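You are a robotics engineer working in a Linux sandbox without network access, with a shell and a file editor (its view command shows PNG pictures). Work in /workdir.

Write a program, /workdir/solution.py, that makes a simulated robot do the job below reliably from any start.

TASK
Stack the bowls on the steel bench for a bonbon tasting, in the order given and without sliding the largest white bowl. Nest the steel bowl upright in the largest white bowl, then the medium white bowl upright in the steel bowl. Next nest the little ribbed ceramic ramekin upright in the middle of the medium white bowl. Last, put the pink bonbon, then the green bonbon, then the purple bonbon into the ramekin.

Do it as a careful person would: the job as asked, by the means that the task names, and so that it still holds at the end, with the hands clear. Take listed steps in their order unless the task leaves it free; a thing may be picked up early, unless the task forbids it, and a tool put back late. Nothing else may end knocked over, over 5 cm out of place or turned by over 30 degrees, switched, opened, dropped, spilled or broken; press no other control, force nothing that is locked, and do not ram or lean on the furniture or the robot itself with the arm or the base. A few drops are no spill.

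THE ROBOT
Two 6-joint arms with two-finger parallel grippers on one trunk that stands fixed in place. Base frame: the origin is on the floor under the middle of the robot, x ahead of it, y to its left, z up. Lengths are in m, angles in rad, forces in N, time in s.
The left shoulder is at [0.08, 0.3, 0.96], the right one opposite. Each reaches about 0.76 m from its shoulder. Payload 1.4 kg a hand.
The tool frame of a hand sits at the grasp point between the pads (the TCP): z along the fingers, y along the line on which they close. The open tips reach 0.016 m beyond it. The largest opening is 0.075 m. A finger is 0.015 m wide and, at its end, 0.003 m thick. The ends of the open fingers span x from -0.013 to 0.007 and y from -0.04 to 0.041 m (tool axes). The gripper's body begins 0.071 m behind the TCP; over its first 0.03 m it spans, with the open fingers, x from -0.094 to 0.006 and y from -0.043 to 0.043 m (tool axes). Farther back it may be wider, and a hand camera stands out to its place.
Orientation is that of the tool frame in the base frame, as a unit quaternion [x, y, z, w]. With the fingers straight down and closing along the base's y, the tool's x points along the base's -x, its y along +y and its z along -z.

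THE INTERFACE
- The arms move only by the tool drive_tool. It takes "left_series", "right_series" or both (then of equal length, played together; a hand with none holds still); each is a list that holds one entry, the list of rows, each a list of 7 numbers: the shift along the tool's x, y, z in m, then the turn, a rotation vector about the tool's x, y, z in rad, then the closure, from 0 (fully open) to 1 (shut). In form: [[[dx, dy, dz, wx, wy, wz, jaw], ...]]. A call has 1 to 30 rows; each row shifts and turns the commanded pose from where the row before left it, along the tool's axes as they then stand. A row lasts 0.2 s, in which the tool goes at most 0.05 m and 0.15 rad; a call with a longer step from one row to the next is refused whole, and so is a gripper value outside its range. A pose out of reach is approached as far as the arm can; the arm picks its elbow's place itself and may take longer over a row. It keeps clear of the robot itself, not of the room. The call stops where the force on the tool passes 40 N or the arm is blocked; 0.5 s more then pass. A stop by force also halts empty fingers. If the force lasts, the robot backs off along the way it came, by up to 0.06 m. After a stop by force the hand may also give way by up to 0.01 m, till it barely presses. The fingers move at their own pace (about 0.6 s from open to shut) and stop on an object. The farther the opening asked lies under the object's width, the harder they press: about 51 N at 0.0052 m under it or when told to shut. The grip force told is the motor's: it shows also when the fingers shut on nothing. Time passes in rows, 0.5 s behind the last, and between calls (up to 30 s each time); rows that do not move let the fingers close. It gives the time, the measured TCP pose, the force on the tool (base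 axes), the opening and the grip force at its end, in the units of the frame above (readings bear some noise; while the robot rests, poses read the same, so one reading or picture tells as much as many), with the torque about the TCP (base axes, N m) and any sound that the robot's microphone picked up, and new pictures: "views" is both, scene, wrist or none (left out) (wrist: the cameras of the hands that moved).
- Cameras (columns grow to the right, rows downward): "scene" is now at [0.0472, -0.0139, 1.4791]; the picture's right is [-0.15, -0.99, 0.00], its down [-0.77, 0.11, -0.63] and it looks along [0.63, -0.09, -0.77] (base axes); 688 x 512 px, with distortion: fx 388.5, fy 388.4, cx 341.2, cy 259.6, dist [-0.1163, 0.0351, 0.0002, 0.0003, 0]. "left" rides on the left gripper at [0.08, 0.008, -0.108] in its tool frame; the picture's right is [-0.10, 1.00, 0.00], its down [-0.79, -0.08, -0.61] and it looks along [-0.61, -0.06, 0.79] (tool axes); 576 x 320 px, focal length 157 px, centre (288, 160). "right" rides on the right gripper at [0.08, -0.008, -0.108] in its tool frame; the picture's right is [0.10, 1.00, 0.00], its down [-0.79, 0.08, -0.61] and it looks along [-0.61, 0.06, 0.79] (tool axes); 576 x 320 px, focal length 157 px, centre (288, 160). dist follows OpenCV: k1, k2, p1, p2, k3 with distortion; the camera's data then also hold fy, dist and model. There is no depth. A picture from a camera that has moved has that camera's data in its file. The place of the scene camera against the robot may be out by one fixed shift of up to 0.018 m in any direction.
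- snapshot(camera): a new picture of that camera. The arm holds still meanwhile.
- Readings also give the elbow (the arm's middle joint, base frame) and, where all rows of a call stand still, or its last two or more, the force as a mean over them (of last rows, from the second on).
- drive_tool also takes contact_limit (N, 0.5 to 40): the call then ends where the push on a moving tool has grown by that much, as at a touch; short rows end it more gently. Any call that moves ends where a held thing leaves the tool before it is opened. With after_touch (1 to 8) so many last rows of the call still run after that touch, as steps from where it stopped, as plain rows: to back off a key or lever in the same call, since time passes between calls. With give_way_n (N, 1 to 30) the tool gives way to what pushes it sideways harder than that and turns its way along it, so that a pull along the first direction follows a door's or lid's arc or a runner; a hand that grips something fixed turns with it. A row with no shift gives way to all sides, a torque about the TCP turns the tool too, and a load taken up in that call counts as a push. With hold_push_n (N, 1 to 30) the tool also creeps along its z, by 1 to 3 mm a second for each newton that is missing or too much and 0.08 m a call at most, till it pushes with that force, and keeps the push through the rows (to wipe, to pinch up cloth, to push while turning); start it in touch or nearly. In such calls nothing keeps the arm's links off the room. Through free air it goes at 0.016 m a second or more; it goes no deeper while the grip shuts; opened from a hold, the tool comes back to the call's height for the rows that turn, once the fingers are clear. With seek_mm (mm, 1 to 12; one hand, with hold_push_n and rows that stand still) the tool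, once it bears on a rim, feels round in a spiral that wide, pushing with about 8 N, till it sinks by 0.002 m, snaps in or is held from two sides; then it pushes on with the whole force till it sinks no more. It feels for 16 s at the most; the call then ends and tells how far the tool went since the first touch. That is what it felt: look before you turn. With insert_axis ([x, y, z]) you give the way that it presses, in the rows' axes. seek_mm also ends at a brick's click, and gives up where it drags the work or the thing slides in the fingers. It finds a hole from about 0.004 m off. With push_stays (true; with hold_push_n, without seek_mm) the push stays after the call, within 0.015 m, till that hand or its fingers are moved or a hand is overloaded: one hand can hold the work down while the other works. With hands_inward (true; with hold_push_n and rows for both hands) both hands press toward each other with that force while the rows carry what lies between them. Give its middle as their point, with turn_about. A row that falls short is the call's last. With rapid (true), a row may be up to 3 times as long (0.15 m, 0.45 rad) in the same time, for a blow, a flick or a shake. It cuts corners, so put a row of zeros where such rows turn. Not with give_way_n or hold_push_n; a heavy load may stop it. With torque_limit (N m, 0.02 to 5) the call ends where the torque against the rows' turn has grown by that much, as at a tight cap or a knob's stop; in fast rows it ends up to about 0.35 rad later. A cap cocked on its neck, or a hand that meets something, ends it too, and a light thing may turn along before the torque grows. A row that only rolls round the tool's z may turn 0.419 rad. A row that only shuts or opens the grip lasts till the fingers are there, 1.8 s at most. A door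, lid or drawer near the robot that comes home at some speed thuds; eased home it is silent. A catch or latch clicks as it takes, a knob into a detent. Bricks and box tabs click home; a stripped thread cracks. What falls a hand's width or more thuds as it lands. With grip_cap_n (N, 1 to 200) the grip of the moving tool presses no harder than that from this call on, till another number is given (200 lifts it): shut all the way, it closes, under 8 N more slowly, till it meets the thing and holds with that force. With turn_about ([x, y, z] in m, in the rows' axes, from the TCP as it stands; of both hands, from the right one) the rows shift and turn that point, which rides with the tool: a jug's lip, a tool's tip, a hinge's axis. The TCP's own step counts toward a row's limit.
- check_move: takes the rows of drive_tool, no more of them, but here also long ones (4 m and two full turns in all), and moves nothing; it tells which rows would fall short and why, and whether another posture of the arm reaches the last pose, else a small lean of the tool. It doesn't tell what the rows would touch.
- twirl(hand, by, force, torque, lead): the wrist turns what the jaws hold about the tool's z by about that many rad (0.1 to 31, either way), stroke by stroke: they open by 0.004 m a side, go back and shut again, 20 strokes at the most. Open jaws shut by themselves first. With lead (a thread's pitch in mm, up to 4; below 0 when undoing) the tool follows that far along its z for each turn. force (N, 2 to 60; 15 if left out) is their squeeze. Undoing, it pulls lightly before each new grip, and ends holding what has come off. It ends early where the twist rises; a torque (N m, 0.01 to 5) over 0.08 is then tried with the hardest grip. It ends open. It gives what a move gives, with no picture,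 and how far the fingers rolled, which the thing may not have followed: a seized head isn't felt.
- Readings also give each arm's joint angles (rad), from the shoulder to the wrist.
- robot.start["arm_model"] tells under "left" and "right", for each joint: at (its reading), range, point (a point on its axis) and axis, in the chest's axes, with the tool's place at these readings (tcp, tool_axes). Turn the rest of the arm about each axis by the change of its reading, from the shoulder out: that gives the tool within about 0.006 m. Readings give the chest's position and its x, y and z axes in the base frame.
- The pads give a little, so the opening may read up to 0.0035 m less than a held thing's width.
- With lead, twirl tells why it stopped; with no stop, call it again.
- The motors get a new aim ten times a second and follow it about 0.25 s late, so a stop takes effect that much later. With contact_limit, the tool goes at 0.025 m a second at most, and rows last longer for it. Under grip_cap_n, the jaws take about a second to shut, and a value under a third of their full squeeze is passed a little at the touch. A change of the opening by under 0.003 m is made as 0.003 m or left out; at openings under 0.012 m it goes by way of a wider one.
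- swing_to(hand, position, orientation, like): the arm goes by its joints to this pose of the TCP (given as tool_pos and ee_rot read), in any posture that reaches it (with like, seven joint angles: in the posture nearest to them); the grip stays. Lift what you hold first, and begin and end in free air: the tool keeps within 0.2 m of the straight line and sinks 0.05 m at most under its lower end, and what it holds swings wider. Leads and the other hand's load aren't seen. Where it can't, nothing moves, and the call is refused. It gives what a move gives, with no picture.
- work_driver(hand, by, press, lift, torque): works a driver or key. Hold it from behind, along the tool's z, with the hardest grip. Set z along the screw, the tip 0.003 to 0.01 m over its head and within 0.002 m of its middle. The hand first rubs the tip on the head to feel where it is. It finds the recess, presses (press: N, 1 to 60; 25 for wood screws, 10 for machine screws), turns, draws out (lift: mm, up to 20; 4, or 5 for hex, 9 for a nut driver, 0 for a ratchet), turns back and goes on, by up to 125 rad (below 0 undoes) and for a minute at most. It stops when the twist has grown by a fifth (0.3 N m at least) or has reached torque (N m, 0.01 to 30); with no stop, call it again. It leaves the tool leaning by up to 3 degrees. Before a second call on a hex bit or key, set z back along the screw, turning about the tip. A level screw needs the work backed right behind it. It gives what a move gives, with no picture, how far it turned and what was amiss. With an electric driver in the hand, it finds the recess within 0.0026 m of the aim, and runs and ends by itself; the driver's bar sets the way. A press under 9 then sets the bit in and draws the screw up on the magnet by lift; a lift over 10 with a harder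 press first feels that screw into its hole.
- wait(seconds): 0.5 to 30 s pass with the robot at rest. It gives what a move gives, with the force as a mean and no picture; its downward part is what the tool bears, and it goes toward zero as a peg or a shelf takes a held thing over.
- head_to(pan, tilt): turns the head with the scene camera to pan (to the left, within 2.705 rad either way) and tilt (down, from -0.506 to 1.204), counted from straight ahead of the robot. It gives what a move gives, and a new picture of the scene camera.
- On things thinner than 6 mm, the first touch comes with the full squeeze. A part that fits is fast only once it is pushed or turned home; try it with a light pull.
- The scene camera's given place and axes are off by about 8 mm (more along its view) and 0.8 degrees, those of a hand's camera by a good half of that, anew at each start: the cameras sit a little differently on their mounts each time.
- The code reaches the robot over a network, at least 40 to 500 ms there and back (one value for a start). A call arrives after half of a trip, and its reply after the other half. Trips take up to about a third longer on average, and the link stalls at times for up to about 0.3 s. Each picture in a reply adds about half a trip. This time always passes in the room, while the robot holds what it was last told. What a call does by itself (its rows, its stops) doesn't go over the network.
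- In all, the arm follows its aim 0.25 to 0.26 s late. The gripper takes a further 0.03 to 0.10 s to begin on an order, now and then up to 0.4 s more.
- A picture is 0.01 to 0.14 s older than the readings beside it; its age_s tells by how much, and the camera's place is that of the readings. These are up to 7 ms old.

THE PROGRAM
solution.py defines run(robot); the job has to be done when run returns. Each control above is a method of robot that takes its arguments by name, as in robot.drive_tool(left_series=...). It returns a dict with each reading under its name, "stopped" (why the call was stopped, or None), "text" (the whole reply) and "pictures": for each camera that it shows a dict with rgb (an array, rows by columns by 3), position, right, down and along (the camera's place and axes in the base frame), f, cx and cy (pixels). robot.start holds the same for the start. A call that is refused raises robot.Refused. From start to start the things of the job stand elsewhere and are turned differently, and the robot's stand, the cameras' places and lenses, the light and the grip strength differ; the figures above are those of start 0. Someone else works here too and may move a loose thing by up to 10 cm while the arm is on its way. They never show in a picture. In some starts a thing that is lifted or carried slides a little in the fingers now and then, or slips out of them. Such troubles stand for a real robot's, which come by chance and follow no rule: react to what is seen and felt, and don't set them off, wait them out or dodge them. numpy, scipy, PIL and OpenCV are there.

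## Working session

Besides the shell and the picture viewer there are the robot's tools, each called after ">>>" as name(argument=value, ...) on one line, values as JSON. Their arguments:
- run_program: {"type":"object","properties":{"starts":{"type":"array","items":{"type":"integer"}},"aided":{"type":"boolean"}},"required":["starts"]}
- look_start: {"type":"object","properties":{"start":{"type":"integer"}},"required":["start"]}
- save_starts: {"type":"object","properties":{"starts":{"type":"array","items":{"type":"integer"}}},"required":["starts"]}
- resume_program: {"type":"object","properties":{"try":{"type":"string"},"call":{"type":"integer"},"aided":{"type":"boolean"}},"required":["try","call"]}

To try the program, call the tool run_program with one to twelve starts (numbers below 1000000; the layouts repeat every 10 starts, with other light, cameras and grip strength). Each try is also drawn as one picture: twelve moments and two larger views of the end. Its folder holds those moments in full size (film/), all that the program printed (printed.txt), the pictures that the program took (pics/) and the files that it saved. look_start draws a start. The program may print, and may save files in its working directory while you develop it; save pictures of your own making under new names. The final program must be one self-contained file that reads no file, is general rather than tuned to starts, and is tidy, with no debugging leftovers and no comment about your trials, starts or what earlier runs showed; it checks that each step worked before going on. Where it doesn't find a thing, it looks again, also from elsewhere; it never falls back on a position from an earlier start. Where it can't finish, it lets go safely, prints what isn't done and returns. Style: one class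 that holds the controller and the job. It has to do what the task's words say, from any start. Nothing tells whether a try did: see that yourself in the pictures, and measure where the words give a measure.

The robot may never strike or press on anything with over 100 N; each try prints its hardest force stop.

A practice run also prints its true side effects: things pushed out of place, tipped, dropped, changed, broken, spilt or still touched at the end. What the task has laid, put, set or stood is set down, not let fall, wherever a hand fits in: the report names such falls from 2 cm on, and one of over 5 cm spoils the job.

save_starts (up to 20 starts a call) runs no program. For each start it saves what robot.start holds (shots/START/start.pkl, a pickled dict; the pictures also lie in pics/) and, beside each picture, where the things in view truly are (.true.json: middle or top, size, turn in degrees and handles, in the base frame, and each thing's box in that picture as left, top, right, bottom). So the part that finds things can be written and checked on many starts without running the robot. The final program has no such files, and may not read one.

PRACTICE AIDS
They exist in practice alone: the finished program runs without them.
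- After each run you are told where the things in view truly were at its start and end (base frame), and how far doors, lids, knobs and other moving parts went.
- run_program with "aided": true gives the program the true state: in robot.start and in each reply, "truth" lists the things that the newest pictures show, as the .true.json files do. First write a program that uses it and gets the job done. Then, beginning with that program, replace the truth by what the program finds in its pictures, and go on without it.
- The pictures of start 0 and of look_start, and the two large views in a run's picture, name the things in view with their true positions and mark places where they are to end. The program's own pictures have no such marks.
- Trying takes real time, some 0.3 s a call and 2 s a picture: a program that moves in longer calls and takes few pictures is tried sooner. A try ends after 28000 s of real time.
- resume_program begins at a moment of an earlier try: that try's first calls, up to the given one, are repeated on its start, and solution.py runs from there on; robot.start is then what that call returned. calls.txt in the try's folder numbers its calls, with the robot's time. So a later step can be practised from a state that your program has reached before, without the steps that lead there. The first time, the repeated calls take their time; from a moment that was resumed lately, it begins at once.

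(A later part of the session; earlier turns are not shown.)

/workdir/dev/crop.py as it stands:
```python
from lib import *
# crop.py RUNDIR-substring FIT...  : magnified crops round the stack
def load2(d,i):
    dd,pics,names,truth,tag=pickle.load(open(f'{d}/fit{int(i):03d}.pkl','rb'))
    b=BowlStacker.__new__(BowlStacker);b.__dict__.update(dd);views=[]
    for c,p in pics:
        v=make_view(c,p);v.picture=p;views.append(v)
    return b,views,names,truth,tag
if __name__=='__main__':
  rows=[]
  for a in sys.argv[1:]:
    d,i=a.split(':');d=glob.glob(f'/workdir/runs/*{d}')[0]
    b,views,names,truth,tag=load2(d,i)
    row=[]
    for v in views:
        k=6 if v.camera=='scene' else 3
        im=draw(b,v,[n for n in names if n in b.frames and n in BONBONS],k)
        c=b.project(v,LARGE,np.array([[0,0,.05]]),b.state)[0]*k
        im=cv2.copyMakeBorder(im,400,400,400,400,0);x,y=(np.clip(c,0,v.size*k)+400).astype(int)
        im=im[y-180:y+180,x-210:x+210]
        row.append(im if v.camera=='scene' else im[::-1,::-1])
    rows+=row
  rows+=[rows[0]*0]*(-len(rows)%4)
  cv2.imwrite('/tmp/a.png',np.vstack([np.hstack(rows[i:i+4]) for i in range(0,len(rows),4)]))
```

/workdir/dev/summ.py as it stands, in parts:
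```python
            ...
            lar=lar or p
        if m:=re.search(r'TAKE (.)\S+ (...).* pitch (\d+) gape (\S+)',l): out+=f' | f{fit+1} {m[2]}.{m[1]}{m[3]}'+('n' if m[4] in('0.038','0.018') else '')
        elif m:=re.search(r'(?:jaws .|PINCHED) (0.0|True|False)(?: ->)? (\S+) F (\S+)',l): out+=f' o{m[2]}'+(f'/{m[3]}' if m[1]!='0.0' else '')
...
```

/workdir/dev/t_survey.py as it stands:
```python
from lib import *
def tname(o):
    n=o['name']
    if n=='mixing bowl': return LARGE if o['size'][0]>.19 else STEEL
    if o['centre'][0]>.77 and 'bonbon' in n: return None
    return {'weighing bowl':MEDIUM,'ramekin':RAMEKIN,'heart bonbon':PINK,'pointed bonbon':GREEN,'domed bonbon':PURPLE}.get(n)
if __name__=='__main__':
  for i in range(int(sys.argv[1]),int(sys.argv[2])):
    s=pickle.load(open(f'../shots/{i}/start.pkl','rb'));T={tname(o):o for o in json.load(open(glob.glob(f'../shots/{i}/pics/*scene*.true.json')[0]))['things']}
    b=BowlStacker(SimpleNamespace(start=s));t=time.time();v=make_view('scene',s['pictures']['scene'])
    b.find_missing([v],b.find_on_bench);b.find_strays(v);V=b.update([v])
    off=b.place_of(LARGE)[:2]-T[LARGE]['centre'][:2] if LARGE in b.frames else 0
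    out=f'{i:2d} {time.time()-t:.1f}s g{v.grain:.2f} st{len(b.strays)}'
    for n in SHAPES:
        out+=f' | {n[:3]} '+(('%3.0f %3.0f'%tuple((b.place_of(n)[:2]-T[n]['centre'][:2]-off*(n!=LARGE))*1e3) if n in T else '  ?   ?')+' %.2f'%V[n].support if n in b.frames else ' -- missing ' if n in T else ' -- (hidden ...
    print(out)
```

>>> run_program(starts=[0,1,2,3,4,5,6,7,8,9], aided=true)

```text
start 0: the program ran to its end; ended at 753 s after 406 calls; force stops 0; side effects: none; picture: runs/023_start0/film.png
truly, at the start (base frame, m): mixing bowl middle [0.594, -0.348, 0.938], turned 139.0 degrees; mixing bowl middle [0.581, -0.038, 0.943], turned -171.0 degrees; weighing bowl middle [0.64, 0.16, 0.935], turned 0.0 degrees; ramekin middle [0.61, 0.351, 0.923], turned 132.0 degrees; heart bonbon middle [0.544, -0.197, 0.907], turned -180.0 degrees; pointed bonbon middle [0.531, 0.236, 0.912], turned -146.0 degrees; domed bonbon middle [0.517, 0.135, 0.909], turned -129.0 degrees; round bonbon middle [0.6, 0.48, 0.91], turned 0.0 degrees; domed bonbon middle [0.829, 0.385, 0.913], turned -100.0 degrees; open gift box middle [0.84, 0.23, 0.916], turned -90.0 degrees
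truly, at the end (base frame, m): mixing bowl middle [0.586, -0.034, 0.945], turned 172.0 degrees; mixing bowl middle [0.581, -0.038, 0.943], turned -171.0 degrees; weighing bowl middle [0.581, -0.036, 0.949], turned -11.0 degrees; ramekin middle [0.581, -0.036, 0.944], turned 93.0 degrees; heart bonbon middle [0.604, -0.039, 0.936], turned 116.0 degrees; pointed bonbon middle [0.576, -0.022, 0.941], turned -152.0 degrees; domed bonbon middle [0.581, -0.059, 0.945], turned -120.0 degrees; round bonbon middle [0.6, 0.48, 0.91], turned 0.0 degrees

start 1: the program ran to its end; ended at 790 s after 488 calls; force stops 0; side effects: none; picture: runs/023_start1/film.png
truly, at the start (base frame, m): mixing bowl middle [0.711, -0.399, 0.938], turned -163.0 degrees; mixing bowl middle [0.69, -0.06, 0.943], turned 0.0 degrees; weighing bowl middle [0.746, 0.182, 0.935], turned 87.0 degrees; ramekin middle [0.657, 0.369, 0.923], turned -126.0 degrees; heart bonbon middle [0.59, -0.182, 0.907], turned 0.0 degrees; pointed bonbon middle [0.566, 0.141, 0.912], turned -48.0 degrees; domed bonbon middle [0.627, 0.132, 0.909], turned 29.0 degrees; round bonbon middle [0.65, 0.48, 0.91], turned 0.0 degrees
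truly, at the end (base frame, m): mixing bowl middle [0.688, -0.066, 0.945], turned -146.0 degrees; mixing bowl middle [0.688, -0.06, 0.943], turned -1.0 degrees; weighing bowl middle [0.683, -0.065, 0.949], turned 68.0 degrees; ramekin middle [0.682, -0.065, 0.944], turned -135.0 degrees; heart bonbon middle [0.698, -0.053, 0.936], turned -67.0 degrees; pointed bonbon middle [0.693, -0.081, 0.939], turned 99.0 degrees; domed bonbon middle [0.672, -0.067, 0.938], turned -24.0 degrees; round bonbon middle [0.65, 0.48, 0.91], turned 0.0 degrees

start 2: the program ran to its end; ended at 484 s after 303 calls; force stops 0; side effects: none; picture: runs/023_start2/film.png
truly, at the start (base frame, m): mixing bowl middle [0.687, -0.357, 0.938], turned 92.0 degrees; mixing bowl middle [0.64, -0.06, 0.943], turned 0.0 degrees; weighing bowl middle [0.685, 0.137, 0.935], turned -83.0 degrees; ramekin middle [0.565, 0.283, 0.923], turned 87.0 degrees; heart bonbon middle [0.515, -0.287, 0.907], turned -93.0 degrees; pointed bonbon middle [0.516, 0.179, 0.912], turned 179.0 degrees; domed bonbon middle [0.527, 0.072, 0.909], turned 162.0 degrees; round bonbon middle [0.6, 0.48, 0.91], turned 0.0 degrees; domed bonbon middle [0.829, 0.385, 0.913], turned -100.0 degrees; open gift box middle [0.84, 0.23, 0.916], turned -90.0 degrees
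truly, at the end (base frame, m): mixing bowl middle [0.641, -0.062, 0.945], turned 117.0 degrees; mixing bowl middle [0.638, -0.06, 0.943], turned -1.0 degrees; weighing bowl middle [0.641, -0.061, 0.949], turned -118.0 degrees; ramekin middle [0.64, -0.062, 0.944], turned 60.0 degrees; heart bonbon middle [0.648, -0.047, 0.936], turned -99.0 degrees; pointed bonbon middle [0.649, -0.082, 0.941], turned -147.0 degrees; round bonbon middle [0.6, 0.48, 0.91], turned 0.0 degrees

start 3: the program ran to its end; ended at 476 s after 346 calls; force stops 0; side effects: bonbon rose broken; picture: runs/023_start3/film.png
truly, at the start (base frame, m): mixing bowl middle [0.675, -0.392, 0.938], turned 83.0 degrees; mixing bowl middle [0.584, -0.062, 0.943], turned 102.0 degrees; weighing bowl middle [0.64, 0.16, 0.935], turned 0.0 degrees; ramekin middle [0.587, 0.397, 0.923], turned -20.0 degrees; heart bonbon middle [0.601, -0.262, 0.907], turned 163.0 degrees; pointed bonbon middle [0.599, 0.286, 0.912], turned 10.0 degrees; domed bonbon middle [0.518, 0.139, 0.909], turned 81.0 degrees; round bonbon middle [0.6, 0.48, 0.91], turned 0.0 degrees; domed bonbon middle [0.829, 0.385, 0.913], turned -100.0 degrees
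truly, at the end (base frame, m): mixing bowl middle [0.585, -0.06, 0.945], turned 112.0 degrees; mixing bowl middle [0.583, -0.063, 0.943], turned 101.0 degrees; weighing bowl middle [0.586, -0.058, 0.949], turned -23.0 degrees; ramekin middle [0.585, -0.057, 0.944], turned -53.0 degrees; heart bonbon middle [0.592, -0.038, 0.936], turned 180.0 degrees; pointed bonbon middle [0.599, -0.067, 0.941], turned 10.0 degrees; domed bonbon middle [0.567, -0.06, 0.938], turned 49.0 degrees; round bonbon middle [0.6, 0.48, 0.91], turned 0.0 degrees

start 4: the program ran to its end; ended at 458 s after 377 calls; force stops 0; side effects: none; picture: runs/023_start4/film.png
truly, at the start (base frame, m): mixing bowl middle [0.625, -0.5, 0.938], turned 163.0 degrees; mixing bowl middle [0.64, -0.16, 0.943], turned 0.0 degrees; weighing bowl middle [0.668, 0.123, 0.935], turned 118.0 degrees; ramekin middle [0.7, 0.347, 0.923], turned -85.0 degrees; heart bonbon middle [0.521, -0.322, 0.907], turned 30.0 degrees; pointed bonbon middle [0.526, 0.072, 0.912], turned 126.0 degrees; domed bonbon middle [0.616, -0.02, 0.909], turned 172.0 degrees; domed bonbon middle [0.829, 0.285, 0.913], turned -100.0 degrees; domed bonbon middle [0.828, 0.347, 0.913], turned -105.0 degrees; domed bonbon middle [0.826, 0.411, 0.913], turned -92.0 degrees
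truly, at the end (base frame, m): mixing bowl middle [0.642, -0.161, 0.945], turned -154.0 degrees; mixing bowl middle [0.639, -0.16, 0.943], turned 0.0 degrees; weighing bowl middle [0.64, -0.159, 0.949], turned 108.0 degrees; ramekin middle [0.641, -0.159, 0.944], turned -85.0 degrees; heart bonbon middle [0.652, -0.145, 0.936], turned 5.0 degrees; pointed bonbon middle [0.649, -0.176, 0.939], turned 114.0 degrees; domed bonbon middle [0.62, -0.162, 0.939], turned 50.0 degrees; round bonbon middle [0.6, 0.38, 0.91], turned 0.0 degrees

start 5: the program ran to its end; ended at 668 s after 439 calls; force stops 0; side effects: none; picture: runs/023_start5/film.png
truly, at the start (base frame, m): mixing bowl middle [0.582, -0.401, 0.938], turned -88.0 degrees; mixing bowl middle [0.64, -0.11, 0.943], turned 0.0 degrees; weighing bowl middle [0.67, 0.11, 0.935], turned -167.0 degrees; ramekin middle [0.678, 0.277, 0.923], turned 56.0 degrees; heart bonbon middle [0.531, -0.272, 0.907], turned 165.0 degrees; pointed bonbon middle [0.545, 0.321, 0.912], turned 10.0 degrees; domed bonbon middle [0.533, 0.119, 0.909], turned -101.0 degrees; round bonbon middle [0.6, 0.43, 0.91], turned 0.0 degrees; domed bonbon middle [0.829, 0.335, 0.913], turned -100.0 degrees; domed bonbon middle [0.828, 0.397, 0.913], turned -105.0 degrees
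truly, at the end (base frame, m): mixing bowl middle [0.64, -0.111, 0.945], turned -55.0 degrees; mixing bowl middle [0.639, -0.11, 0.943], turned -1.0 degrees; weighing bowl middle [0.639, -0.107, 0.949], turned -179.0 degrees; ramekin middle [0.639, -0.107, 0.944], turned 56.0 degrees; heart bonbon middle [0.648, -0.088, 0.936], turned 167.0 degrees; pointed bonbon middle [0.545, 0.321, 0.912], turned 10.0 degrees; domed bonbon middle [0.533, 0.119, 0.909], turned -101.0 degrees; round bonbon middle [0.6, 0.43, 0.91], turned 0.0 degrees

start 6: the program ran to its end; ended at 330 s after 220 calls; force stops 0; side effects: none; picture: runs/023_start6/film.png
truly, at the start (base frame, m): mixing bowl middle [0.677, -0.273, 0.938], turned -109.0 degrees; mixing bowl middle [0.64, -0.01, 0.943], turned 0.0 degrees; weighing bowl middle [0.67, 0.207, 0.935], turned 66.0 degrees; ramekin middle [0.61, 0.399, 0.923], turned 179.0 degrees; heart bonbon middle [0.633, -0.135, 0.907], turned 0.0 degrees; pointed bonbon middle [0.513, 0.17, 0.912], turned 179.0 degrees; domed bonbon middle [0.525, 0.124, 0.909], turned -177.0 degrees; round bonbon middle [0.6, 0.53, 0.91], turned 0.0 degrees; open gift box middle [0.84, 0.28, 0.916], turned -90.0 degrees
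truly, at the end (base frame, m): mixing bowl middle [0.641, -0.01, 0.945], turned -89.0 degrees; mixing bowl middle [0.639, -0.01, 0.943], turned 0.0 degrees; weighing bowl middle [0.639, -0.007, 0.949], turned 40.0 degrees; ramekin middle [0.64, -0.007, 0.944], turned 144.0 degrees; heart bonbon middle [0.655, -0.007, 0.939], turned -80.0 degrees; pointed bonbon middle [0.513, 0.17, 0.912], turned 179.0 degrees; domed bonbon middle [0.525, 0.124, 0.909], turned -177.0 degrees; round bonbon middle [0.6, 0.53, 0.91], turned 0.0 degrees
truly, parts that move: bench scale tare button slides from 0 (shut) to 2 (open) mm: -0 at the start, -0 to -0 on the way, -0 at the end

start 7: the program ran to its end; ended at 406 s after 312 calls; force stops 0; side effects: none; picture: runs/023_start7/film.png
truly, at the start (base frame, m): mixing bowl middle [0.707, -0.208, 0.938], turned -89.0 degrees; mixing bowl middle [0.69, -0.01, 0.943], turned 0.0 degrees; weighing bowl middle [0.722, 0.205, 0.935], turned -177.0 degrees; ramekin middle [0.74, 0.437, 0.923], turned -65.0 degrees; heart bonbon middle [0.575, -0.195, 0.907], turned 100.0 degrees; domed bonbon middle [0.565, 0.123, 0.909], turned -16.0 degrees; round bonbon middle [0.65, 0.53, 0.91], turned 0.0 degrees
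truly, at the end (base frame, m): mixing bowl middle [0.689, -0.014, 0.945], turned -75.0 degrees; mixing bowl middle [0.69, -0.01, 0.943], turned 0.0 degrees; weighing bowl middle [0.687, -0.01, 0.949], turned 160.0 degrees; ramekin middle [0.687, -0.009, 0.944], turned -117.0 degrees; heart bonbon middle [0.708, 0.002, 0.936], turned 52.0 degrees; pointed bonbon middle [0.699, -0.026, 0.939], turned -6.0 degrees; round bonbon middle [0.65, 0.53, 0.91], turned 0.0 degrees

start 8: the program ran to its end; ended at 621 s after 362 calls; force stops 0; side effects: none; picture: runs/023_start8/film.png
truly, at the start (base frame, m): mixing bowl middle [0.722, -0.327, 0.938], turned -11.0 degrees; mixing bowl middle [0.647, -0.088, 0.943], turned 173.0 degrees; weighing bowl middle [0.713, 0.152, 0.935], turned -87.0 degrees; ramekin middle [0.682, 0.343, 0.923], turned 148.0 degrees; heart bonbon middle [0.562, -0.251, 0.907], turned -98.0 degrees; pointed bonbon middle [0.568, 0.348, 0.912], turned -4.0 degrees; domed bonbon middle [0.598, 0.166, 0.909], turned -124.0 degrees; round bonbon middle [0.65, 0.48, 0.91], turned 0.0 degrees
truly, at the end (base frame, m): mixing bowl middle [0.648, -0.091, 0.945], turned 12.0 degrees; mixing bowl middle [0.645, -0.089, 0.943], turned 172.0 degrees; weighing bowl middle [0.644, -0.088, 0.949], turned -103.0 degrees; ramekin middle [0.643, -0.088, 0.944], turned 129.0 degrees; heart bonbon middle [0.648, -0.072, 0.936], turned -65.0 degrees; pointed bonbon middle [0.652, -0.102, 0.941], turned -84.0 degrees; domed bonbon middle [0.623, -0.088, 0.939], turned -89.0 degrees; round bonbon middle [0.65, 0.48, 0.91], turned 0.0 degrees

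start 9: the program ran to its end; ended at 542 s after 396 calls; force stops 0; side effects: none; picture: runs/023_start9/film.png
truly, at the start (base frame, m): mixing bowl middle [0.648, -0.429, 0.938], turned -72.0 degrees; mixing bowl middle [0.64, -0.11, 0.943], turned 0.0 degrees; weighing bowl middle [0.64, 0.11, 0.935], turned 0.0 degrees; ramekin middle [0.567, 0.324, 0.923], turned 75.0 degrees; heart bonbon middle [0.524, -0.238, 0.907], turned 177.0 degrees; pointed bonbon middle [0.634, 0.218, 0.912], turned -79.0 degrees; domed bonbon middle [0.517, 0.081, 0.909], turned -146.0 degrees; round bonbon middle [0.6, 0.43, 0.91], turned 0.0 degrees; domed bonbon middle [0.829, 0.335, 0.913], turned -100.0 degrees; domed bonbon middle [0.828, 0.397, 0.913], turned -105.0 degrees
truly, at the end (base frame, m): mixing bowl middle [0.643, -0.114, 0.945], turned -45.0 degrees; mixing bowl middle [0.638, -0.11, 0.943], turned -1.0 degrees; weighing bowl middle [0.64, -0.116, 0.949], turned -10.0 degrees; ramekin middle [0.639, -0.116, 0.944], turned 10.0 degrees; heart bonbon middle [0.653, -0.095, 0.936], turned 177.0 degrees; pointed bonbon middle [0.657, -0.127, 0.941], turned 161.0 degrees; domed bonbon middle [0.625, -0.114, 0.938], turned 156.0 degrees; round bonbon middle [0.6, 0.43, 0.91], turned 0.0 degrees
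```

```bash
cd /workdir/dev; sed -i "s/('0.038','0.018')/('0.037','0.018')/" summ.py; python summ.py 23
```

```text
S0: | f3 ste.r50 o2.5 h1t0 | f12 med.l64 o5.0 h3t0 | f20 ram.l48 o6.5 h6t0 | f28 pin.r48 o27.0/5.0 h6t0 | f36 gre.l44 o28.8/2.7 >bench h0t0 | f44 gre.r48 {The green is not seen where it was expected.} | f47 gre.l44 o27.0/4.1 !!265 SLIP h25t0 | f55 pur.l36 o32.9/8.3 {The left does not hold the purple.} | f60 pur.l36 o31.0/0.1 {The left has no good grip on the purple.} | f64 pur.l36 o27.9/3.5 h17t14 {real 2281 cpu 90 robot 752}
S1: | f3 ste.r57 o3.9 h5t0 | f12 med.l64 o4.4 h8t3 | f21 ram.l60 o6.4 h18t10 | f29 pin.r44 o27.4/3.0 h23t21 | f37 gre.l44 o27.6/4.0 >bench h0t0 | f45 gre.r48 o27.4/2.7 h32t14 | f53 pur.l32 o30.6/0.0 {The left has no good grip on the purple.} PEERin_bowls | f59 pur.l36 o26.5/3.2 >bench h0t0 | f67 pur.r44 o30.8/0.0 {The right has no good grip on the purple.} | f71 pur.r40 o27.8/2.4 h27t14 {The purple is not seen where it was expected.} PEERin_bowls {real 2370 cpu 77 robot 790}
S2: | f3 ste.r53 o4.6 h3t0 {No grip reaches the steel bowl.} PEERin_bowls | f15 med.l64 o5.2 h3t0 | f23 ram.l60 o6.9 h11t0 | f31 pin.r44 o27.3/3.8 h8t7 | f39 gre.l48 o27.4/2.4 h19t14 | f47 pur.r36 o26.3/3.9 h26t7 {The purple is not seen where it was expected.} PEERin_bowls {real 1529 cpu 59 robot 484}
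S3: | f3 ste.r53 o3.0 h3t0 | f12 med.l56 o4.8 h6t0 | f21 ram.l52 o6.6 h9t0 | f29 pin.r48 o27.3/11.3 !!165 SLIP | f34 pin.r44 o22.5/5.2 h2t0 | f42 gre.l48 o28.5/2.4 h13t7 | f50 pur.r44 o25.5/3.2 h15t10 {The purple is not seen where it was expected.} PEERin_bowls {real 1525 cpu 68 robot 476}
S4: | f3 ste.r57 o3.3 h4t0 | f12 med.l64 o2.6 h10t6 | f21 ram.l60 o6.7 >bench h0t0 | f30 ram.r60 o7.4 !!161 SLIP h10t0 | f36 ram.r56 o5.6 !!185 SLIP | f41 ram.r56 o6.3 h6t0 | f49 pin.r48 o28.9/2.3 h7t0 | f57 gre.r40 o26.3/2.8 h20t14 | f65 pur.r44n o27.4/2.3 h24t0 {real 1542 cpu 67 robot 458}
S5: | f3 ste.r57 o3.1 h3t0 | f12 med.l64 o2.6 h0t0 | f21 ram.l60 o6.1 h11t3 | f30 pin.r44 !!157 SLIP | f34 pin.r48 o27.0/4.8 !!189 SLIP h9t7 | f42 gre.l44 {The green is not seen where it was expected.} | f47 gre.l44 {The green is not seen where it was expected.} | f52 gre.l44 {The green is not seen where it was expected.} | f57 gre.l44 {The green is not seen where it was expected.} | f62 gre.l44 {The green is not seen where it was expected.} | f67 gre.l44 {The green is not seen where it was expected.} | f72 gre.l44 {The green is not seen where it was expected.} | f77 gre.l44 {The green is not seen where it was expected.} | f82 gre.l44 {The green is not seen where it was expected.} | f87 gre.l44 {The green is not seen where it was expected.} | f92 gre.l44 {The green is not seen where it was expected.} | f97 gre.l44 {The green is not seen where it was expected.} {Not done: the green is not in the ramekin.} {Not done: the purple is not in the ramekin.} {real 1997 cpu 106 robot 668}
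S6: | f3 ste.r50 o4.6 h0t0 | f12 med.l56 o4.0 h6t0 | f21 ram.l52 o5.2 h6t0 | f29 pin.r48 {The pink is not seen where it was expected.} | f34 pin.r48 o28.4/2.6 {The right does not hold the pink.} h10t7 {No grip reaches the pink.} {No grip reaches the pink.} {No grip reaches the pink.} {No grip reaches the pink.} {No grip reaches the pink.} {No grip reaches the pink.} {No grip reaches the pink.} {No grip reaches the pink.} {No grip reaches the pink.} {No grip reaches the pink.} {Not done: the pink is not in the ramekin.} {Not done: the green is not in the ramekin.} {Not done: the purple is not in the ramekin.} {real 1128 cpu 83 robot 290}
S7: | f3 ste.r61 o3.2 h5t0 | f12 med.l64 o2.8 h4t0 | f21 ram.l60 o6.6 h17t3 | f29 pin.r48 o26.9/5.4 h22t14 | f38 gre.l40 o26.9/4.1 h32t28 | f46 pur.l32 o28.3/2.6 h34t28 {The purple is not seen where it was expected.} PEERin_bowls {real 1343 cpu 49 robot 406}
S8: | f3 ste.r57 o4.8 {The right arm stopped: right out of reach, approached as far as t} h4t0 PEERin_bowls LAR-2-1@f12 | f14 med.l64 o2.8 h4t0 | f22 ram.l60 o6.0 h14t3 | f31 pin.r48 o26.6/3.5 h12t7 | f39 gre.l44 o27.6/2.8 >bench h0t0 | f47 gre.r48 o27.2/2.6 !!275 SLIP h16t7 | f56 pur.l32 o25.8/2.4 h30t28 {The purple is not seen where it was expected.} PEERin_bowls {real 1930 cpu 61 robot 620}
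S9: | f3 ste.r50 o3.7 h2t0 | f11 med.r64 o3.4 h3t0 | f20 ram.l60 o6.7 >bench h0t0 | f29 ram.r48 o6.1 h4t0 | f37 pin.r44 o27.1/4.9 !!209 SLIP h9t7 | f48 gre.l44 o28.2/2.6 >bench h0t0 | f56 gre.r40 o27.6/2.4 h15t14 | f64 pur.r40 o26.6/4.8 h19t0 {The purple is not seen where it was expected.} PEERin_bowls {real 1761 cpu 75 robot 542}
```

```bash
cd /workdir/runs; grep -n "TAKE left green" 023_start5/dev.txt | head -2; awk '/TAKE left green/{c++} c==1' 023_start5/dev.txt | cut -c1-230 | head -30; echo ======; awk '/TAKE right pink/{c++} c>=1' 023_start6/dev.txt | cut -c1-230 | head -90
```

```text
165:[216   300s] TAKE left green bonbon pitch 44 gape 0.046
184:[234   327s] TAKE left green bonbon pitch 44 gape 0.046
[216   300s] TAKE left green bonbon pitch 44 gape 0.046
[217   301s]     jaws l 46.0 -> 46.1 F 0.0 moved [ 0.0 -0.0  0.0]
[218   307s]     move l to [531.0 335.8 984.7] miss [ 1.3 -0.4  3.3] 0.7deg lean 0 calls 1 bias [ 0  2 -5  4 -3  0]
[220   307s]   fit42 lar 95/80 ste 73/- med 78/92 ram 85/- pin 100/- gre 100/100 pur 100/100 | gre err [ 1.2  0.4 -0.3] tilt 0/0 rel [-94.0 431.0 -31.0] lar [ 639.0 -110.0]
[222   311s]     move l to [537.6 330.4 945.5] miss [-0.4  0.0  0.5] 0.1deg lean 0 calls 2 bias [ 0  2 -3  5 -1  0]
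[224   311s]   fit43 lar 93/92 ste 75/- med 80/- ram 79/- pin 100/- gre 100/100 pur 100/100 | gre err [ 1.1  0.4 -0.3] tilt 0/0 rel [-94.0 431.0 -31.0] lar [ 639.0 -110.0]
[225   313s]     move l to [542.3 326.3 922.2] miss [0.5 0.1 0.6] 0.2deg lean 0 calls 1 bias [ 0  2 -3  6 -1  0]
[226   314s]     move l to [542.3 326.3 911.2] miss [0.8 0.5 0.3] 0.1deg lean 0 calls 1 bias [1 1 0 5 0 1]
[227   315s]     ease, moved [-0.4  0.5 -0.2] bias [-0.2  9.7  2.5 15.0  4.5  0.1]
[229   315s]   fit44 lar 95/82 ste 75/- med 74/- ram 74/- pin 100/- gre -/0x GONE pur 100/100 | gre err [ 1.0  0.4 -0.3] tilt 0/0 rel [-94.0 431.0 -31.0] lar [ 639.0 -110.0]
The green bonbon is not seen where it was expected.
[229   315s] GO ON
[230   317s]     ease, moved [-0.1 -0.4  0.6] bias [-0.1  1.2 -1.5  3.2 -0.5  0.1]
[231   318s]     jaws l 51.1 -> 51.2 F 0.0 moved [-0.3  0.1 -0.1]
[231   318s]     let go, moved [-0.4 -0.3  0.5]
[232   320s]     move l to [535.2 332.4 951.5] miss [ 0.3 -0.9 -1.7] 0.3deg lean 0 calls 1 bias [-2 -1 -1  2 -4 -1]
[233   327s]     move l to [ 250.0  550.0 1100.0] miss [ 1.7  0.1 -1.0] 0.3deg lean 0 calls 1 bias [-3 -2 -2  4 -1 -1]
[234   327s]   fit45 lar 94 ste 75 med 77 ram 74 pin 100 pur 100
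[234   327s]   fit46 lar 94 ste 75 med 77 ram 77 pin 100 gre 100 pur 100 | gre err [ 0.7  0.3 -0.3] tilt 0/0 rel [-94.0 431.0 -31.0] lar [ 639.0 -110.0]
======
[141   189s] TAKE right pink bonbon pitch 48 gape 0.046
[142   190s]     jaws r 46.0 -> 46.0 F 0.2 moved [-0.2 -0.2 -0.1]
[144   199s]     move r to [ 620.1 -145.2  983.9] miss [-1.4  1.0  3.5] 0.4deg lean 2 calls 2 bias [ -1   5 -18  12   0  -1]
[146   199s]   fit29 lar 95/78 ste 72/- med 82/59 ram 86/- pin 100/100 gre 100/0x pur 100/100 | pin err [1.7 0.0 0.4] tilt 0/0 rel [  -6.0 -125.0  -36.0] lar [639.0 -10.0]
[147   202s]     move r to [ 623.3 -136.9  945.0] miss [-0.0 -0.1 -0.1] 0.1deg lean 0 calls 1 bias [ -1   6 -19  12   0  -2]
[149   202s]   fit30 lar 95/78 ste 75/- med 85/- ram 83/- pin 100/100 gre 100/0x pur 100/0x | pin err [ 1.2 -0.7  0.3] tilt 0/0 rel [  -6.0 -125.0  -36.0] lar [639.0 -10.0]
[151   206s]     move r to [ 625.6 -131.5  921.6] miss [-0.1 -0.8  0.7] 0.2deg lean 0 calls 2 bias [  0   5 -20  10   2   2]
[152   207s]     move r to [ 625.6 -131.5  910.6] miss [1.7 0.3 5.0] 0.5deg lean 0 calls 1 bias [  0   5 -13   7   3   2]
[153   208s]     ease, moved [-0.0 -0.6 -0.4] bias [ -0.3  13.9 -14.4  18.4   8.1   2.2]
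[155   208s]   fit31 lar 97/60 ste 77/- med 86/- ram 86/- pin -/0x GONE gre 100/0x pur 100/100 | pin err [ 1.3 -0.6  0.3] tilt 0/0 rel [  -6.0 -125.0  -36.0] lar [639.0 -10.0]
The pink bonbon is not seen where it was expected.
[155   208s] GO ON
[156   210s]     ease, moved [0.7 0.2 0.4] bias [ -0.1   2.3 -10.1   4.8   1.0   1.2]
[157   211s]     jaws r 51.0 -> 51.0 F 0.0 moved [-0.2 -0.3 -0.2]
[157   211s]     let go, moved [ 0.5 -0.1  0.2]
[158   213s]     move r to [ 623.5 -140.1  953.7] miss [-1.0  1.1 -3.2] 0.5deg lean 0 calls 1 bias [-2 -1 -4  2 -2 -3]
[160   222s]     move r to [ 250.0 -550.0 1100.0] miss [-1.6 -0.2 -2.6] 0.4deg lean 0 calls 2 bias [  1   1 -10   4   0   2]
[161   222s]   fit32 lar 98 ste 85 med 82 ram 86 gre 100 pur 100
[161   222s]   fit33 lar 98 ste 85 med 82 ram 86 pin 100 gre 100 pur 100 | pin err [2.0 0.7 0.4] tilt 0/0 rel [  -6.0 -125.0  -36.0] lar [639.0 -10.0]
[161   222s] TAKE right pink bonbon pitch 48 gape 0.046
[162   226s]     jaws r 46.0 -> 46.0 F 0.1 moved [-0.2 -0.4  0.1]
[164   235s]     move r to [ 619.6 -144.9  983.9] miss [-1.1  3.0  0.4] 0.6deg lean 1 calls 2 bias [ -2  17 -41  28  -2  -3]
[166   235s]   fit34 lar 94/85 ste 80/- med 84/68 ram 89/- pin 100/100 gre 100/0x pur 100/100 | pin err [1.6 0.3 0.3] tilt 0/0 rel [  -6.0 -125.0  -36.0] lar [639.0 -10.0]
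[167   238s]     move r to [ 623.1 -137.0  944.9] miss [ 0.2 -0.4  0.7] 0.3deg lean 0 calls 1 bias [ -1  20 -46  32  -2  -5]
[169   238s]   fit35 lar 95/81 ste 77/- med 86/- ram 83/- pin 100/100 gre 100/0x pur 100/100 | pin err [ 0.9 -0.9  0.2] tilt 0/0 rel [  -6.0 -125.0  -36.0] lar [639.0 -10.0]
[172   243s]     move r to [ 625.2 -132.0  921.6] miss [1.6 0.2 1.4] 0.2deg lean 0 calls 3 bias [ -1   9 -10   7   2  -4]
[173   244s]     move r to [ 625.2 -132.0  910.6] miss [1.4 0.6 5.4] 0.7deg lean 0 calls 1 bias [-1 11 -7  7  3 -3]
[174   245s]     ease, moved [ 0.3 -1.1 -0.5] bias [-0.6 18.1 -4.5 16.3  8.4 -3.8]
[176   245s]   fit36 lar 92/80 ste 75/- med 84/- ram 89/- pin -/100 gre 100/0x pur 100/0x | pin err [ 0.4 -1.1 -0.0] tilt 0/0 rel [  -6.0 -125.0  -36.0] lar [639.0 -10.0]
[176   245s]     CLOSED IN along 0.7 side -1.9 up 2.0
[181   252s]     jaws r 29.0 -> 28.4 F 2.6 moved [ 0.2  0.0 -0.1]
[181   252s]     PINCHED True 28.4 F 2.6
[183   254s]     move r to [ 625.3 -132.7  935.5] miss [1.3 0.8 3.4] 0.2deg lean 0 calls 2 bias [-1  3 -6  3  3 -3]
[185   254s]   fit37 lar 96/75 ste 80/- med 82/- ram 89/- pin -/100 gre 100/0x pur 100/100 | pin err [0.5 0.1 0.0] tilt 0/0 rel [  -5.0 -125.0  -14.0] lar [639.0 -10.0]
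[185   254s] LAY right pink bonbon ramekin
[185   254s]   release cost 5.2 at [21.0  9.0 10.0] tilt 7
[186   259s]     move r to [ 646.0    8.0 1020.0] miss [ 0.3 -0.2 -1.5] 0.3deg lean 4 calls 1 bias [-1  2 -6  4  1 -1]
[188   259s]   fit38 lar 98/75 ste 79/55 med 86/64 ram 85/66 pin -/100 gre 100/- pur 100/- | pin err [-1.9  4.5 -0.3] tilt 12/11 rel [26.0 14.0 68.0] lar [639.0 -10.0]
[188   259s]   release cost 5.2 at [21.0  9.0 10.2] tilt 7
[190   262s]     move r to [ 643.8    6.7 1017.8] miss [-0.6  0.1  2.6] 0.3deg lean 4 calls 2 bias [-1  2 -7  3  3 -1]
[193   266s]     move r to [644.0   6.8 993.4] miss [-1.1 -1.3 -6.6] 0.5deg lean 1 calls 3 bias [ -2   6 -21  10  -2  -1]
[195   266s]   fit39 lar 98/77 ste 73/- med 89/- ram 83/- gre 100/- pur 100/- | pin err [-2.9  3.8 -0.1] tilt 7/7 rel [20.0  8.0 38.0] lar [639.0 -10.0]
[195   266s]   release cost 5.2 at [21.0  9.0 10.3] tilt 7
[196   268s]     move r to [643.0   7.4 993.4] miss [ 0.2 -0.0  0.8] 0.3deg lean 1 calls 1 bias [ -3   7 -21  11  -4   0]
[199   272s]     move r to [643.1   7.5 967.6] miss [1.3 0.4 1.0] 0.2deg lean 0 calls 3 bias [-3  0  8 12 -6  1]
[201   272s]   fit40 lar 100/72 ste 86/- med 84/- ram 83/- gre 100/- pur 100/- | pin err [  0.6   4.9 -19.6] tilt 7/7 rel [20.0  8.0 38.0] lar [639.0 -10.0]
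[204   276s]     move r to [642.1   7.4 955.1] miss [-1.4 -1.1 -1.4] 0.5deg lean 0 calls 3 bias [-2  0 -1  3 -5  2]
The right hand does not hold the pink bonbon.
[204   276s] GO ON
[205   277s]     ease, moved [-0.1  0.3 -0.7] bias [-1.2  0.2 -0.4  1.3 -2.5  0.9]
[206   278s]     jaws r 33.0 -> 33.2 F 0.1 moved [ 0.1 -0.2 -0.2]
[206   278s]     let go, moved [-0.0  0.1 -0.9]
[207   280s]     move r to [631.3   2.3 991.4] miss [ 0.4 -0.2 -4.2] 0.0deg lean 0 calls 1 bias [  0   1 -10   9   0   0]
[209   290s]     move r to [ 250.0 -550.0 1100.0] miss [ 1.0 -0.1 -1.2] 0.4deg lean 0 calls 2 bias [-2 -2 -8  8 -2 -2]
[210   290s]   fit41 lar 98 ste 82 med 84 ram 86 gre 100 pur 100
[210   290s]   fit42 lar 98 ste 82 med 82 ram 83 gre 100 pur 100 | pin err [ 30.1   5.2 -31.8] tilt 0/90 rel [16.0  3.0 -4.0] lar [639.0 -10.0]
No grip reaches the pink bonbon.
[210   290s] GO ON
[211   290s]   fit43 lar 99 ste 85 med 77 ram 78 gre 100 pur 100
[211   290s]   fit44 lar 99 ste 83 med 79 ram 78 gre 100 pur 100 | pin err [ 29.8   4.6 -31.8] tilt 0/90 rel [16.0  3.0 -4.0] lar [639.0 -10.0]
No grip reaches the pink bonbon.
[211   290s] GO ON
[212   290s]   fit45 lar 96 ste 85 med 79 ram 81 gre 100 pur 100
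[212   290s]   fit46 lar 95 ste 85 med 79 ram 81 gre 100 pur 100 | pin err [ 30.7   4.0 -31.8] tilt 0/90 rel [16.0  3.0 -4.0] lar [639.0 -10.0]
No grip reaches the pink bonbon.
[212   290s] GO ON
[213   290s]   fit47 lar 99 ste 83 med 78 ram 83 gre 100 pur 100
[213   290s]   fit48 lar 99 ste 83 med 78 ram 83 gre 100 pur 100 | pin err [ 30.5   4.7 -31.8] tilt 0/90 rel [16.0  3.0 -4.0] lar [639.0 -10.0]
No grip reaches the pink bonbon.
[213   290s] GO ON
[214   290s]   fit49 lar 99 ste 83 med 72 ram 81 gre 100 pur 100
[214   290s]   fit50 lar 98 ste 87 med 72 ram 81 gre 100 pur 100 | pin err [ 30.8   4.8 -31.8] tilt 0/90 rel [16.0  3.0 -4.0] lar [639.0 -10.0]
No grip reaches the pink bonbon.
[214   290s] GO ON
[215   290s]   fit51 lar 99 ste 87 med 79 ram 86 gre 100 pur 100
[215   290s]   fit52 lar 98 ste 87 med 79 ram 86 gre 100 pur 100 | pin err [ 30.5   4.5 -31.8] tilt 0/90 rel [16.0  3.0 -4.0] lar [639.0 -10.0]
No grip reaches the pink bonbon.
[215   290s] GO ON
[216   290s]   fit53 lar 96 ste 84 med 72 ram 83 gre 100 pur 100
[216   290s]   fit54 lar 96 ste 84 med 72 ram 83 gre 100 pur 100 | pin err [ 30.1   5.3 -31.8] tilt 0/90 rel [16.0  3.0 -4.0] lar [639.0 -10.0]
No grip reaches the pink bonbon.
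[216   290s] GO ON
[217   290s]   fit55 lar 97 ste 87 med 81 ram 83 gre 100 pur 100
[217   290s]   fit56 lar 97 ste 87 med 81 ram 83 gre 100 pur 100 | pin err [ 29.2   5.3 -31.8] tilt 0/90 rel [16.0  3.0 -4.0] lar [639.0 -10.0]
No grip reaches the pink bonbon.
[217   290s] GO ON
[218   290s]   fit57 lar 99 ste 84 med 76 ram 83 gre 100 pur 100
[218   290s]   fit58 lar 99 ste 84 med 76 ram 81 gre 100 pur 100 | pin err [ 30.6   4.4 -31.8] tilt 0/90 rel [16.0  3.0 -4.0] lar [639.0 -10.0]
No grip reaches the pink bonbon.
[218   290s] GO ON
```

```bash
cd /workdir/dev; cat look.py crop4.py gf.py; awk '/TAKE right pink/{c++} c>=1' ../runs/023_start3/dev.txt | cut -c1-230 | head -50
```

```text
from crop import *
# look.py RUN:FIT[n] ... scene crop + hand view, as the program had them (n: no marks)
rows=[]
for a in sys.argv[1:]:
    d,i=a.split(':');d=glob.glob(f'/workdir/runs/*{d}')[0]
    b,views,names,truth,tag=load2(d,i.rstrip('npb'))
    if 'p' not in i and 'n' not in i: b.update(views)
    im=pair(b,views,[] if 'n' in i else [n for n in names if n in b.frames],'b' in i)
    im=(255*(im/255)**.7).astype(np.uint8);cv2.putText(im,a,(3,24),0,.8,(0,255,255),2);rows.append(cv2.resize(im,None,fx=.7,fy=.7,interpolation=cv2.INTER_AREA))
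cv2.imwrite('/tmp/a.png',np.vstack(rows))
from crop import *
# crop4.py RUN:FIT... scene view round the fingertips after the fit
rows=[]
for a in sys.argv[1:]:
    d,i=a.split(':');d=glob.glob(f'/workdir/runs/*{d}')[0]
    b,views,names,truth,tag=load2(d,i.rstrip('pn'));h=views[-1].camera.split()[0];v=views[0]
    b.update(views)
    f=lambda st:apply(b.pose(h,st),CORNER[None])[...,0,:]-b.pose(tag,st)[...,:3,3]
    val,sl=derivative(f,b.state);ah=unit(b.pose(h)[:3,2]*[1,1,0]);Rr=np.array([ah,np.cross(Z,ah),Z])
    print(a,'rel',(Rr@val*1e3).round(1),'sd',(np.sqrt(np.diag(Rr@sl@b.covariance@sl.T@Rr.T))*1e3).round(1),'roll',np.degrees(b.pose(h)[2,1]).round(1),truth[tag]['size'])
    k=8
    for mark in 0,1:
      im=draw(b,v,[tag] if mark else [],k)
      c=b.project(v,h,np.array([[0,0,0.0]]),b.state)[0]*k
      if mark:
        for s in (1,-1):
          e=np.array([(7,0,-10),(7,0,11.5),(2.5,0,16),(-8,0,16),(-27,0,-10)])*MM+s*Y*b.arms[h].opening/2
          p=b.project(v,h,e,b.state);cv2.polylines(im,[np.rint((p+.5)*k-.5).astype(np.int32)],False,(255,0,0),1)
      im=cv2.copyMakeBorder(im,400,400,400,400,0);x,y=(np.clip(c,0,v.size*k)+400).astype(int)
      im=im[y-150:y+150,x-200:x+200]
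      im=(255*(im/255)**.6).astype(np.uint8).copy();cv2.putText(im,a,(3,14),0,.5,(255,255,255),1)
      rows.append(im)
rows+=[rows[0]*0]*(-len(rows)%4)
cv2.imwrite('/tmp/a.png',np.vstack([np.hstack(rows[i:i+4]) for i in range(0,len(rows),4)]))
from t_survey import *
import re
# gf.py RUN START from to hand
d=f'/workdir/runs/{int(sys.argv[1]):03d}_start{sys.argv[2]}';L=pickle.load(open(d+'/log.pkl','rb'));h=sys.argv[5]
for i in range(int(sys.argv[3]),int(sys.argv[4])):
    n,kw,r=L[i]
    if n=='snapshot':
        if kw['camera']!='scene': print('     ',i+1,[(tname(o)[:3],(np.array(o['centre'])*1e3).round().astype(int).tolist(),o['tilt'],{k:v for k,v in o.items() if k not in('name','centre','size','yaw','tilt','box','bbox')}) for o in r.get('truth',[]) if tname(o) in BONBONS])
        continue
    if h+'_opening' in r and h+'_series' in kw: print(i+1,n[:5],len(kw[h+'_series'][0]),'t',r['time'],'cl %.1f'%((1-kw[h+'_series'][0][-1][6])*75),kw.get('grip_cap_n',''),'o',r[h+'_opening'],'F',r[h+'_gripper_force'],r[h+'_tool_pos'],r[h+'_ft_force'],r['stopped'] or '')
[139   184s] TAKE right pink bonbon pitch 48 gape 0.046
[140   185s]     jaws r 46.0 -> 45.9 F 0.0 moved [-0.4 -0.2  0.0]
[142   193s]     move r to [ 581.8 -283.8  983.8] miss [-0.8 -1.2 -0.9] 0.6deg lean 0 calls 2 bias [-1 -3 -1 -2 -3 -2]
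[144   193s]   fit29 lar 94/80 ste 85/- med 89/75 ram 81/- pin 100/100 gre 100/- pur 100/- | pin err [-1.4 -3.8 -0.2] tilt 0/0 rel [  18.0 -199.0  -36.0] lar [583.0 -63.0]
[146   196s]     move r to [ 588.5 -278.5  944.8] miss [ 1.1 -0.2  2.3] 0.4deg lean 0 calls 2 bias [ 1 -3  6 -6  2  0]
[148   196s]   fit30 lar 94/93 ste 87/- med 87/- ram 78/- pin 100/100 gre 100/- pur 100/- | pin err [-1.4 -4.2 -0.3] tilt 0/0 rel [  18.0 -199.0  -36.0] lar [583.0 -63.0]
[149   198s]     move r to [ 593.2 -274.0  921.5] miss [ 0.1 -1.0  0.8] 0.4deg lean 0 calls 1 bias [ 3 -2  5 -4  5  2]
[150   200s]     move r to [ 593.2 -274.0  910.5] miss [1.1 0.1 3.0] 0.6deg lean 0 calls 1 bias [ 3  0  6 -3  7  3]
[151   201s]     ease, moved [-0.1 -0.4  0.3] bias [ 3.2  6.2 10.8  6.8 10.8  1.6]
[153   201s]   fit31 lar 93/65 ste 87/- med 86/- ram 84/- pin -/100 gre 100/- pur 100/0x | pin err [-1.3 -4.4 -0.4] tilt 0/0 rel [  18.0 -199.0  -36.0] lar [583.0 -63.0]
[153   201s]     CLOSED IN along 1.1 side -0.4 up -0.4
[158   207s]     jaws r 29.0 -> 29.1 F 1.4 moved [0.0 0.1 0.1]
[160   210s]     jaws r 28.0 -> 28.5 F 2.0 moved [-0.5  0.6 -0.2]
[162   211s]     jaws r 27.0 -> 28.8 F 1.1 moved [-0.3  0.0 -0.1]
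[164   213s]     jaws r 26.0 -> 27.3 F 11.3 moved [-0.1 -0.1 -0.3]
[164   213s]     PINCHED True 27.3 F 11.3
   !! 165 drive_tool stopped in row 3 (right hand): the held thing left the tool; the commanded pose is now the measured one {}
The right arm stopped: stopped in row 3 (right hand): the held thing left the tool; the commanded pose is now the measured one
[166   216s] GO ON
[167   217s]     ease, moved [-0.0 -0.4 -0.1] bias [ 1.6 -1.4  2.2 -2.4  2.5  0.8]
[168   218s]     jaws r 31.1 -> 31.2 F 0.1 moved [0.0 0.0 0.0]
[168   218s]     let go, moved [-0.0 -0.4 -0.1]
[169   219s]     move r to [ 585.8 -279.5  966.7] miss [-0.4 -0.0 -3.5] 0.5deg lean 0 calls 1 bias [-1  0 -5  5 -3 -3]
[171   228s]     move r to [ 250.0 -550.0 1100.0] miss [ 0.1 -0.7 -0.8] 0.6deg lean 0 calls 2 bias [ 0 -5 -1  1 -1  0]
[172   228s]   fit32 lar 94 ste 84 med 89 ram 84 gre 100 pur 100
[172   228s]   fit33 lar 94 ste 83 med 89 ram 84 pin 100 gre 100 pur 100 | pin err [-2.2 -3.9 -0.1] tilt 0/0 rel [  13.0 -199.0  -36.0] lar [583.0 -63.0]
[172   228s] TAKE right pink bonbon pitch 44 gape 0.046
[173   233s]     jaws r 46.0 -> 46.2 F 0.0 moved [-0.1 -0.1  0.2]
[175   241s]     move r to [ 579.0 -282.3  984.6] miss [-2.0  1.8  0.5] 0.1deg lean 0 calls 2 bias [ -1   1 -10   6  -1  -2]
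[177   241s]   fit34 lar 93/78 ste 88/- med 87/73 ram 84/- pin 100/100 gre 100/- pur 100/- | pin err [-1.7 -4.4 -0.1] tilt 0/0 rel [  13.0 -199.0  -36.0] lar [583.0 -63.0]
[179   244s]     move r to [ 585.5 -276.8  945.5] miss [ 0.8 -0.2  1.3] 0.2deg lean 0 calls 2 bias [ 1 -1  1 -5  0  1]
[181   244s]   fit35 lar 93/100 ste 88/- med 89/- ram 81/- pin 100/100 gre 100/- pur 100/- | pin err [-1.7 -4.8 -0.2] tilt 0/0 rel [  13.0 -199.0  -36.0] lar [583.0 -63.0]
[182   247s]     move r to [ 590.0 -272.8  922.2] miss [-0.4  0.6  0.6] 0.7deg lean 0 calls 1 bias [ 2  3 -6  2  4  3]
[183   248s]     move r to [ 590.0 -272.8  911.2] miss [-0.4  0.2  2.9] 0.1deg lean 0 calls 1 bias [ 2  6 -5  0  4  2]
[184   249s]     ease, moved [ 0.0 -0.1  0.5] bias [ 1.7 11.4  0.2 11.6  9.0  2.9]
[186   249s]   fit36 lar 94/96 ste 86/- med 89/- ram 84/- pin -/100 gre 100/- pur 100/- | pin err [-2.0 -4.9 -0.2] tilt 0/0 rel [  13.0 -199.0  -36.0] lar [583.0 -63.0]
[186   249s]     CLOSED IN along -0.2 side 0.8 up -0.5
[203   266s]     jaws r 23.0 -> 23.4 F 1.6 moved [ 0.1 -0.2 -0.1]
[205   268s]     jaws r 22.0 -> 22.5 F 5.2 moved [ 0.3 -0.2 -0.0]
[205   268s]     PINCHED True 22.5 F 5.2
[207   270s]     move r to [ 588.0 -272.1  933.5] miss [-0.8  0.1 -3.7] 0.6deg lean 0 calls 2 bias [  1  -1 -12   0   3   2]
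[209   270s]   fit37 lar 95/90 ste 88/- med 86/- ram 81/- pin -/100 gre 100/- pur 100/- | pin err [-0.2 -5.5 -0.6] tilt 1/1 rel [   9.0 -197.0  -22.0] lar [583.0 -63.0]
[209   270s] LAY right pink bonbon ramekin
[209   270s]   release cost 4.1 at [ 6.0 18.0  1.8] tilt 0
[210   276s]     move r to [589.8 -49.5 996.9] miss [-0.7  0.3 -2.3] 0.2deg lean 0 calls 1 bias [  1   1 -19   4   3   2]
[212   276s]   fit38 lar 90/65 ste 77/76 med 84/60 ram 82/70 pin -/100 gre 100/- pur 100/- | pin err [ 1.8 -2.7 -0.3] tilt 1/1 rel [10.0 20.0 45.0] lar [583.0 -63.0]
[212   276s]   release cost 4.1 at [ 6.0 18.0  1.9] tilt 0
[214   279s]     move r to [590.5 -50.7 994.2] miss [ -2.6  -0.7 -13.7] 2.0deg lean 0 calls 2 bias [  0  -4 -25   4  -1   1]
[216   282s]     move r to [590.5 -50.7 980.4] miss [ 0.9 -0.5  0.1] 0.3deg lean 0 calls 2 bias [  0  -3 -16   3  -3   0]
[218   282s]   fit39 lar 95/70 ste 78/78 med 85/52 ram 81/82 pin -/100 gre 100/- pur 100/- | pin err [ 1.9 -1.9 -0.3] tilt 1/2 rel [ 8.0 23.0 24.0] lar [583.0 -63.0]
```

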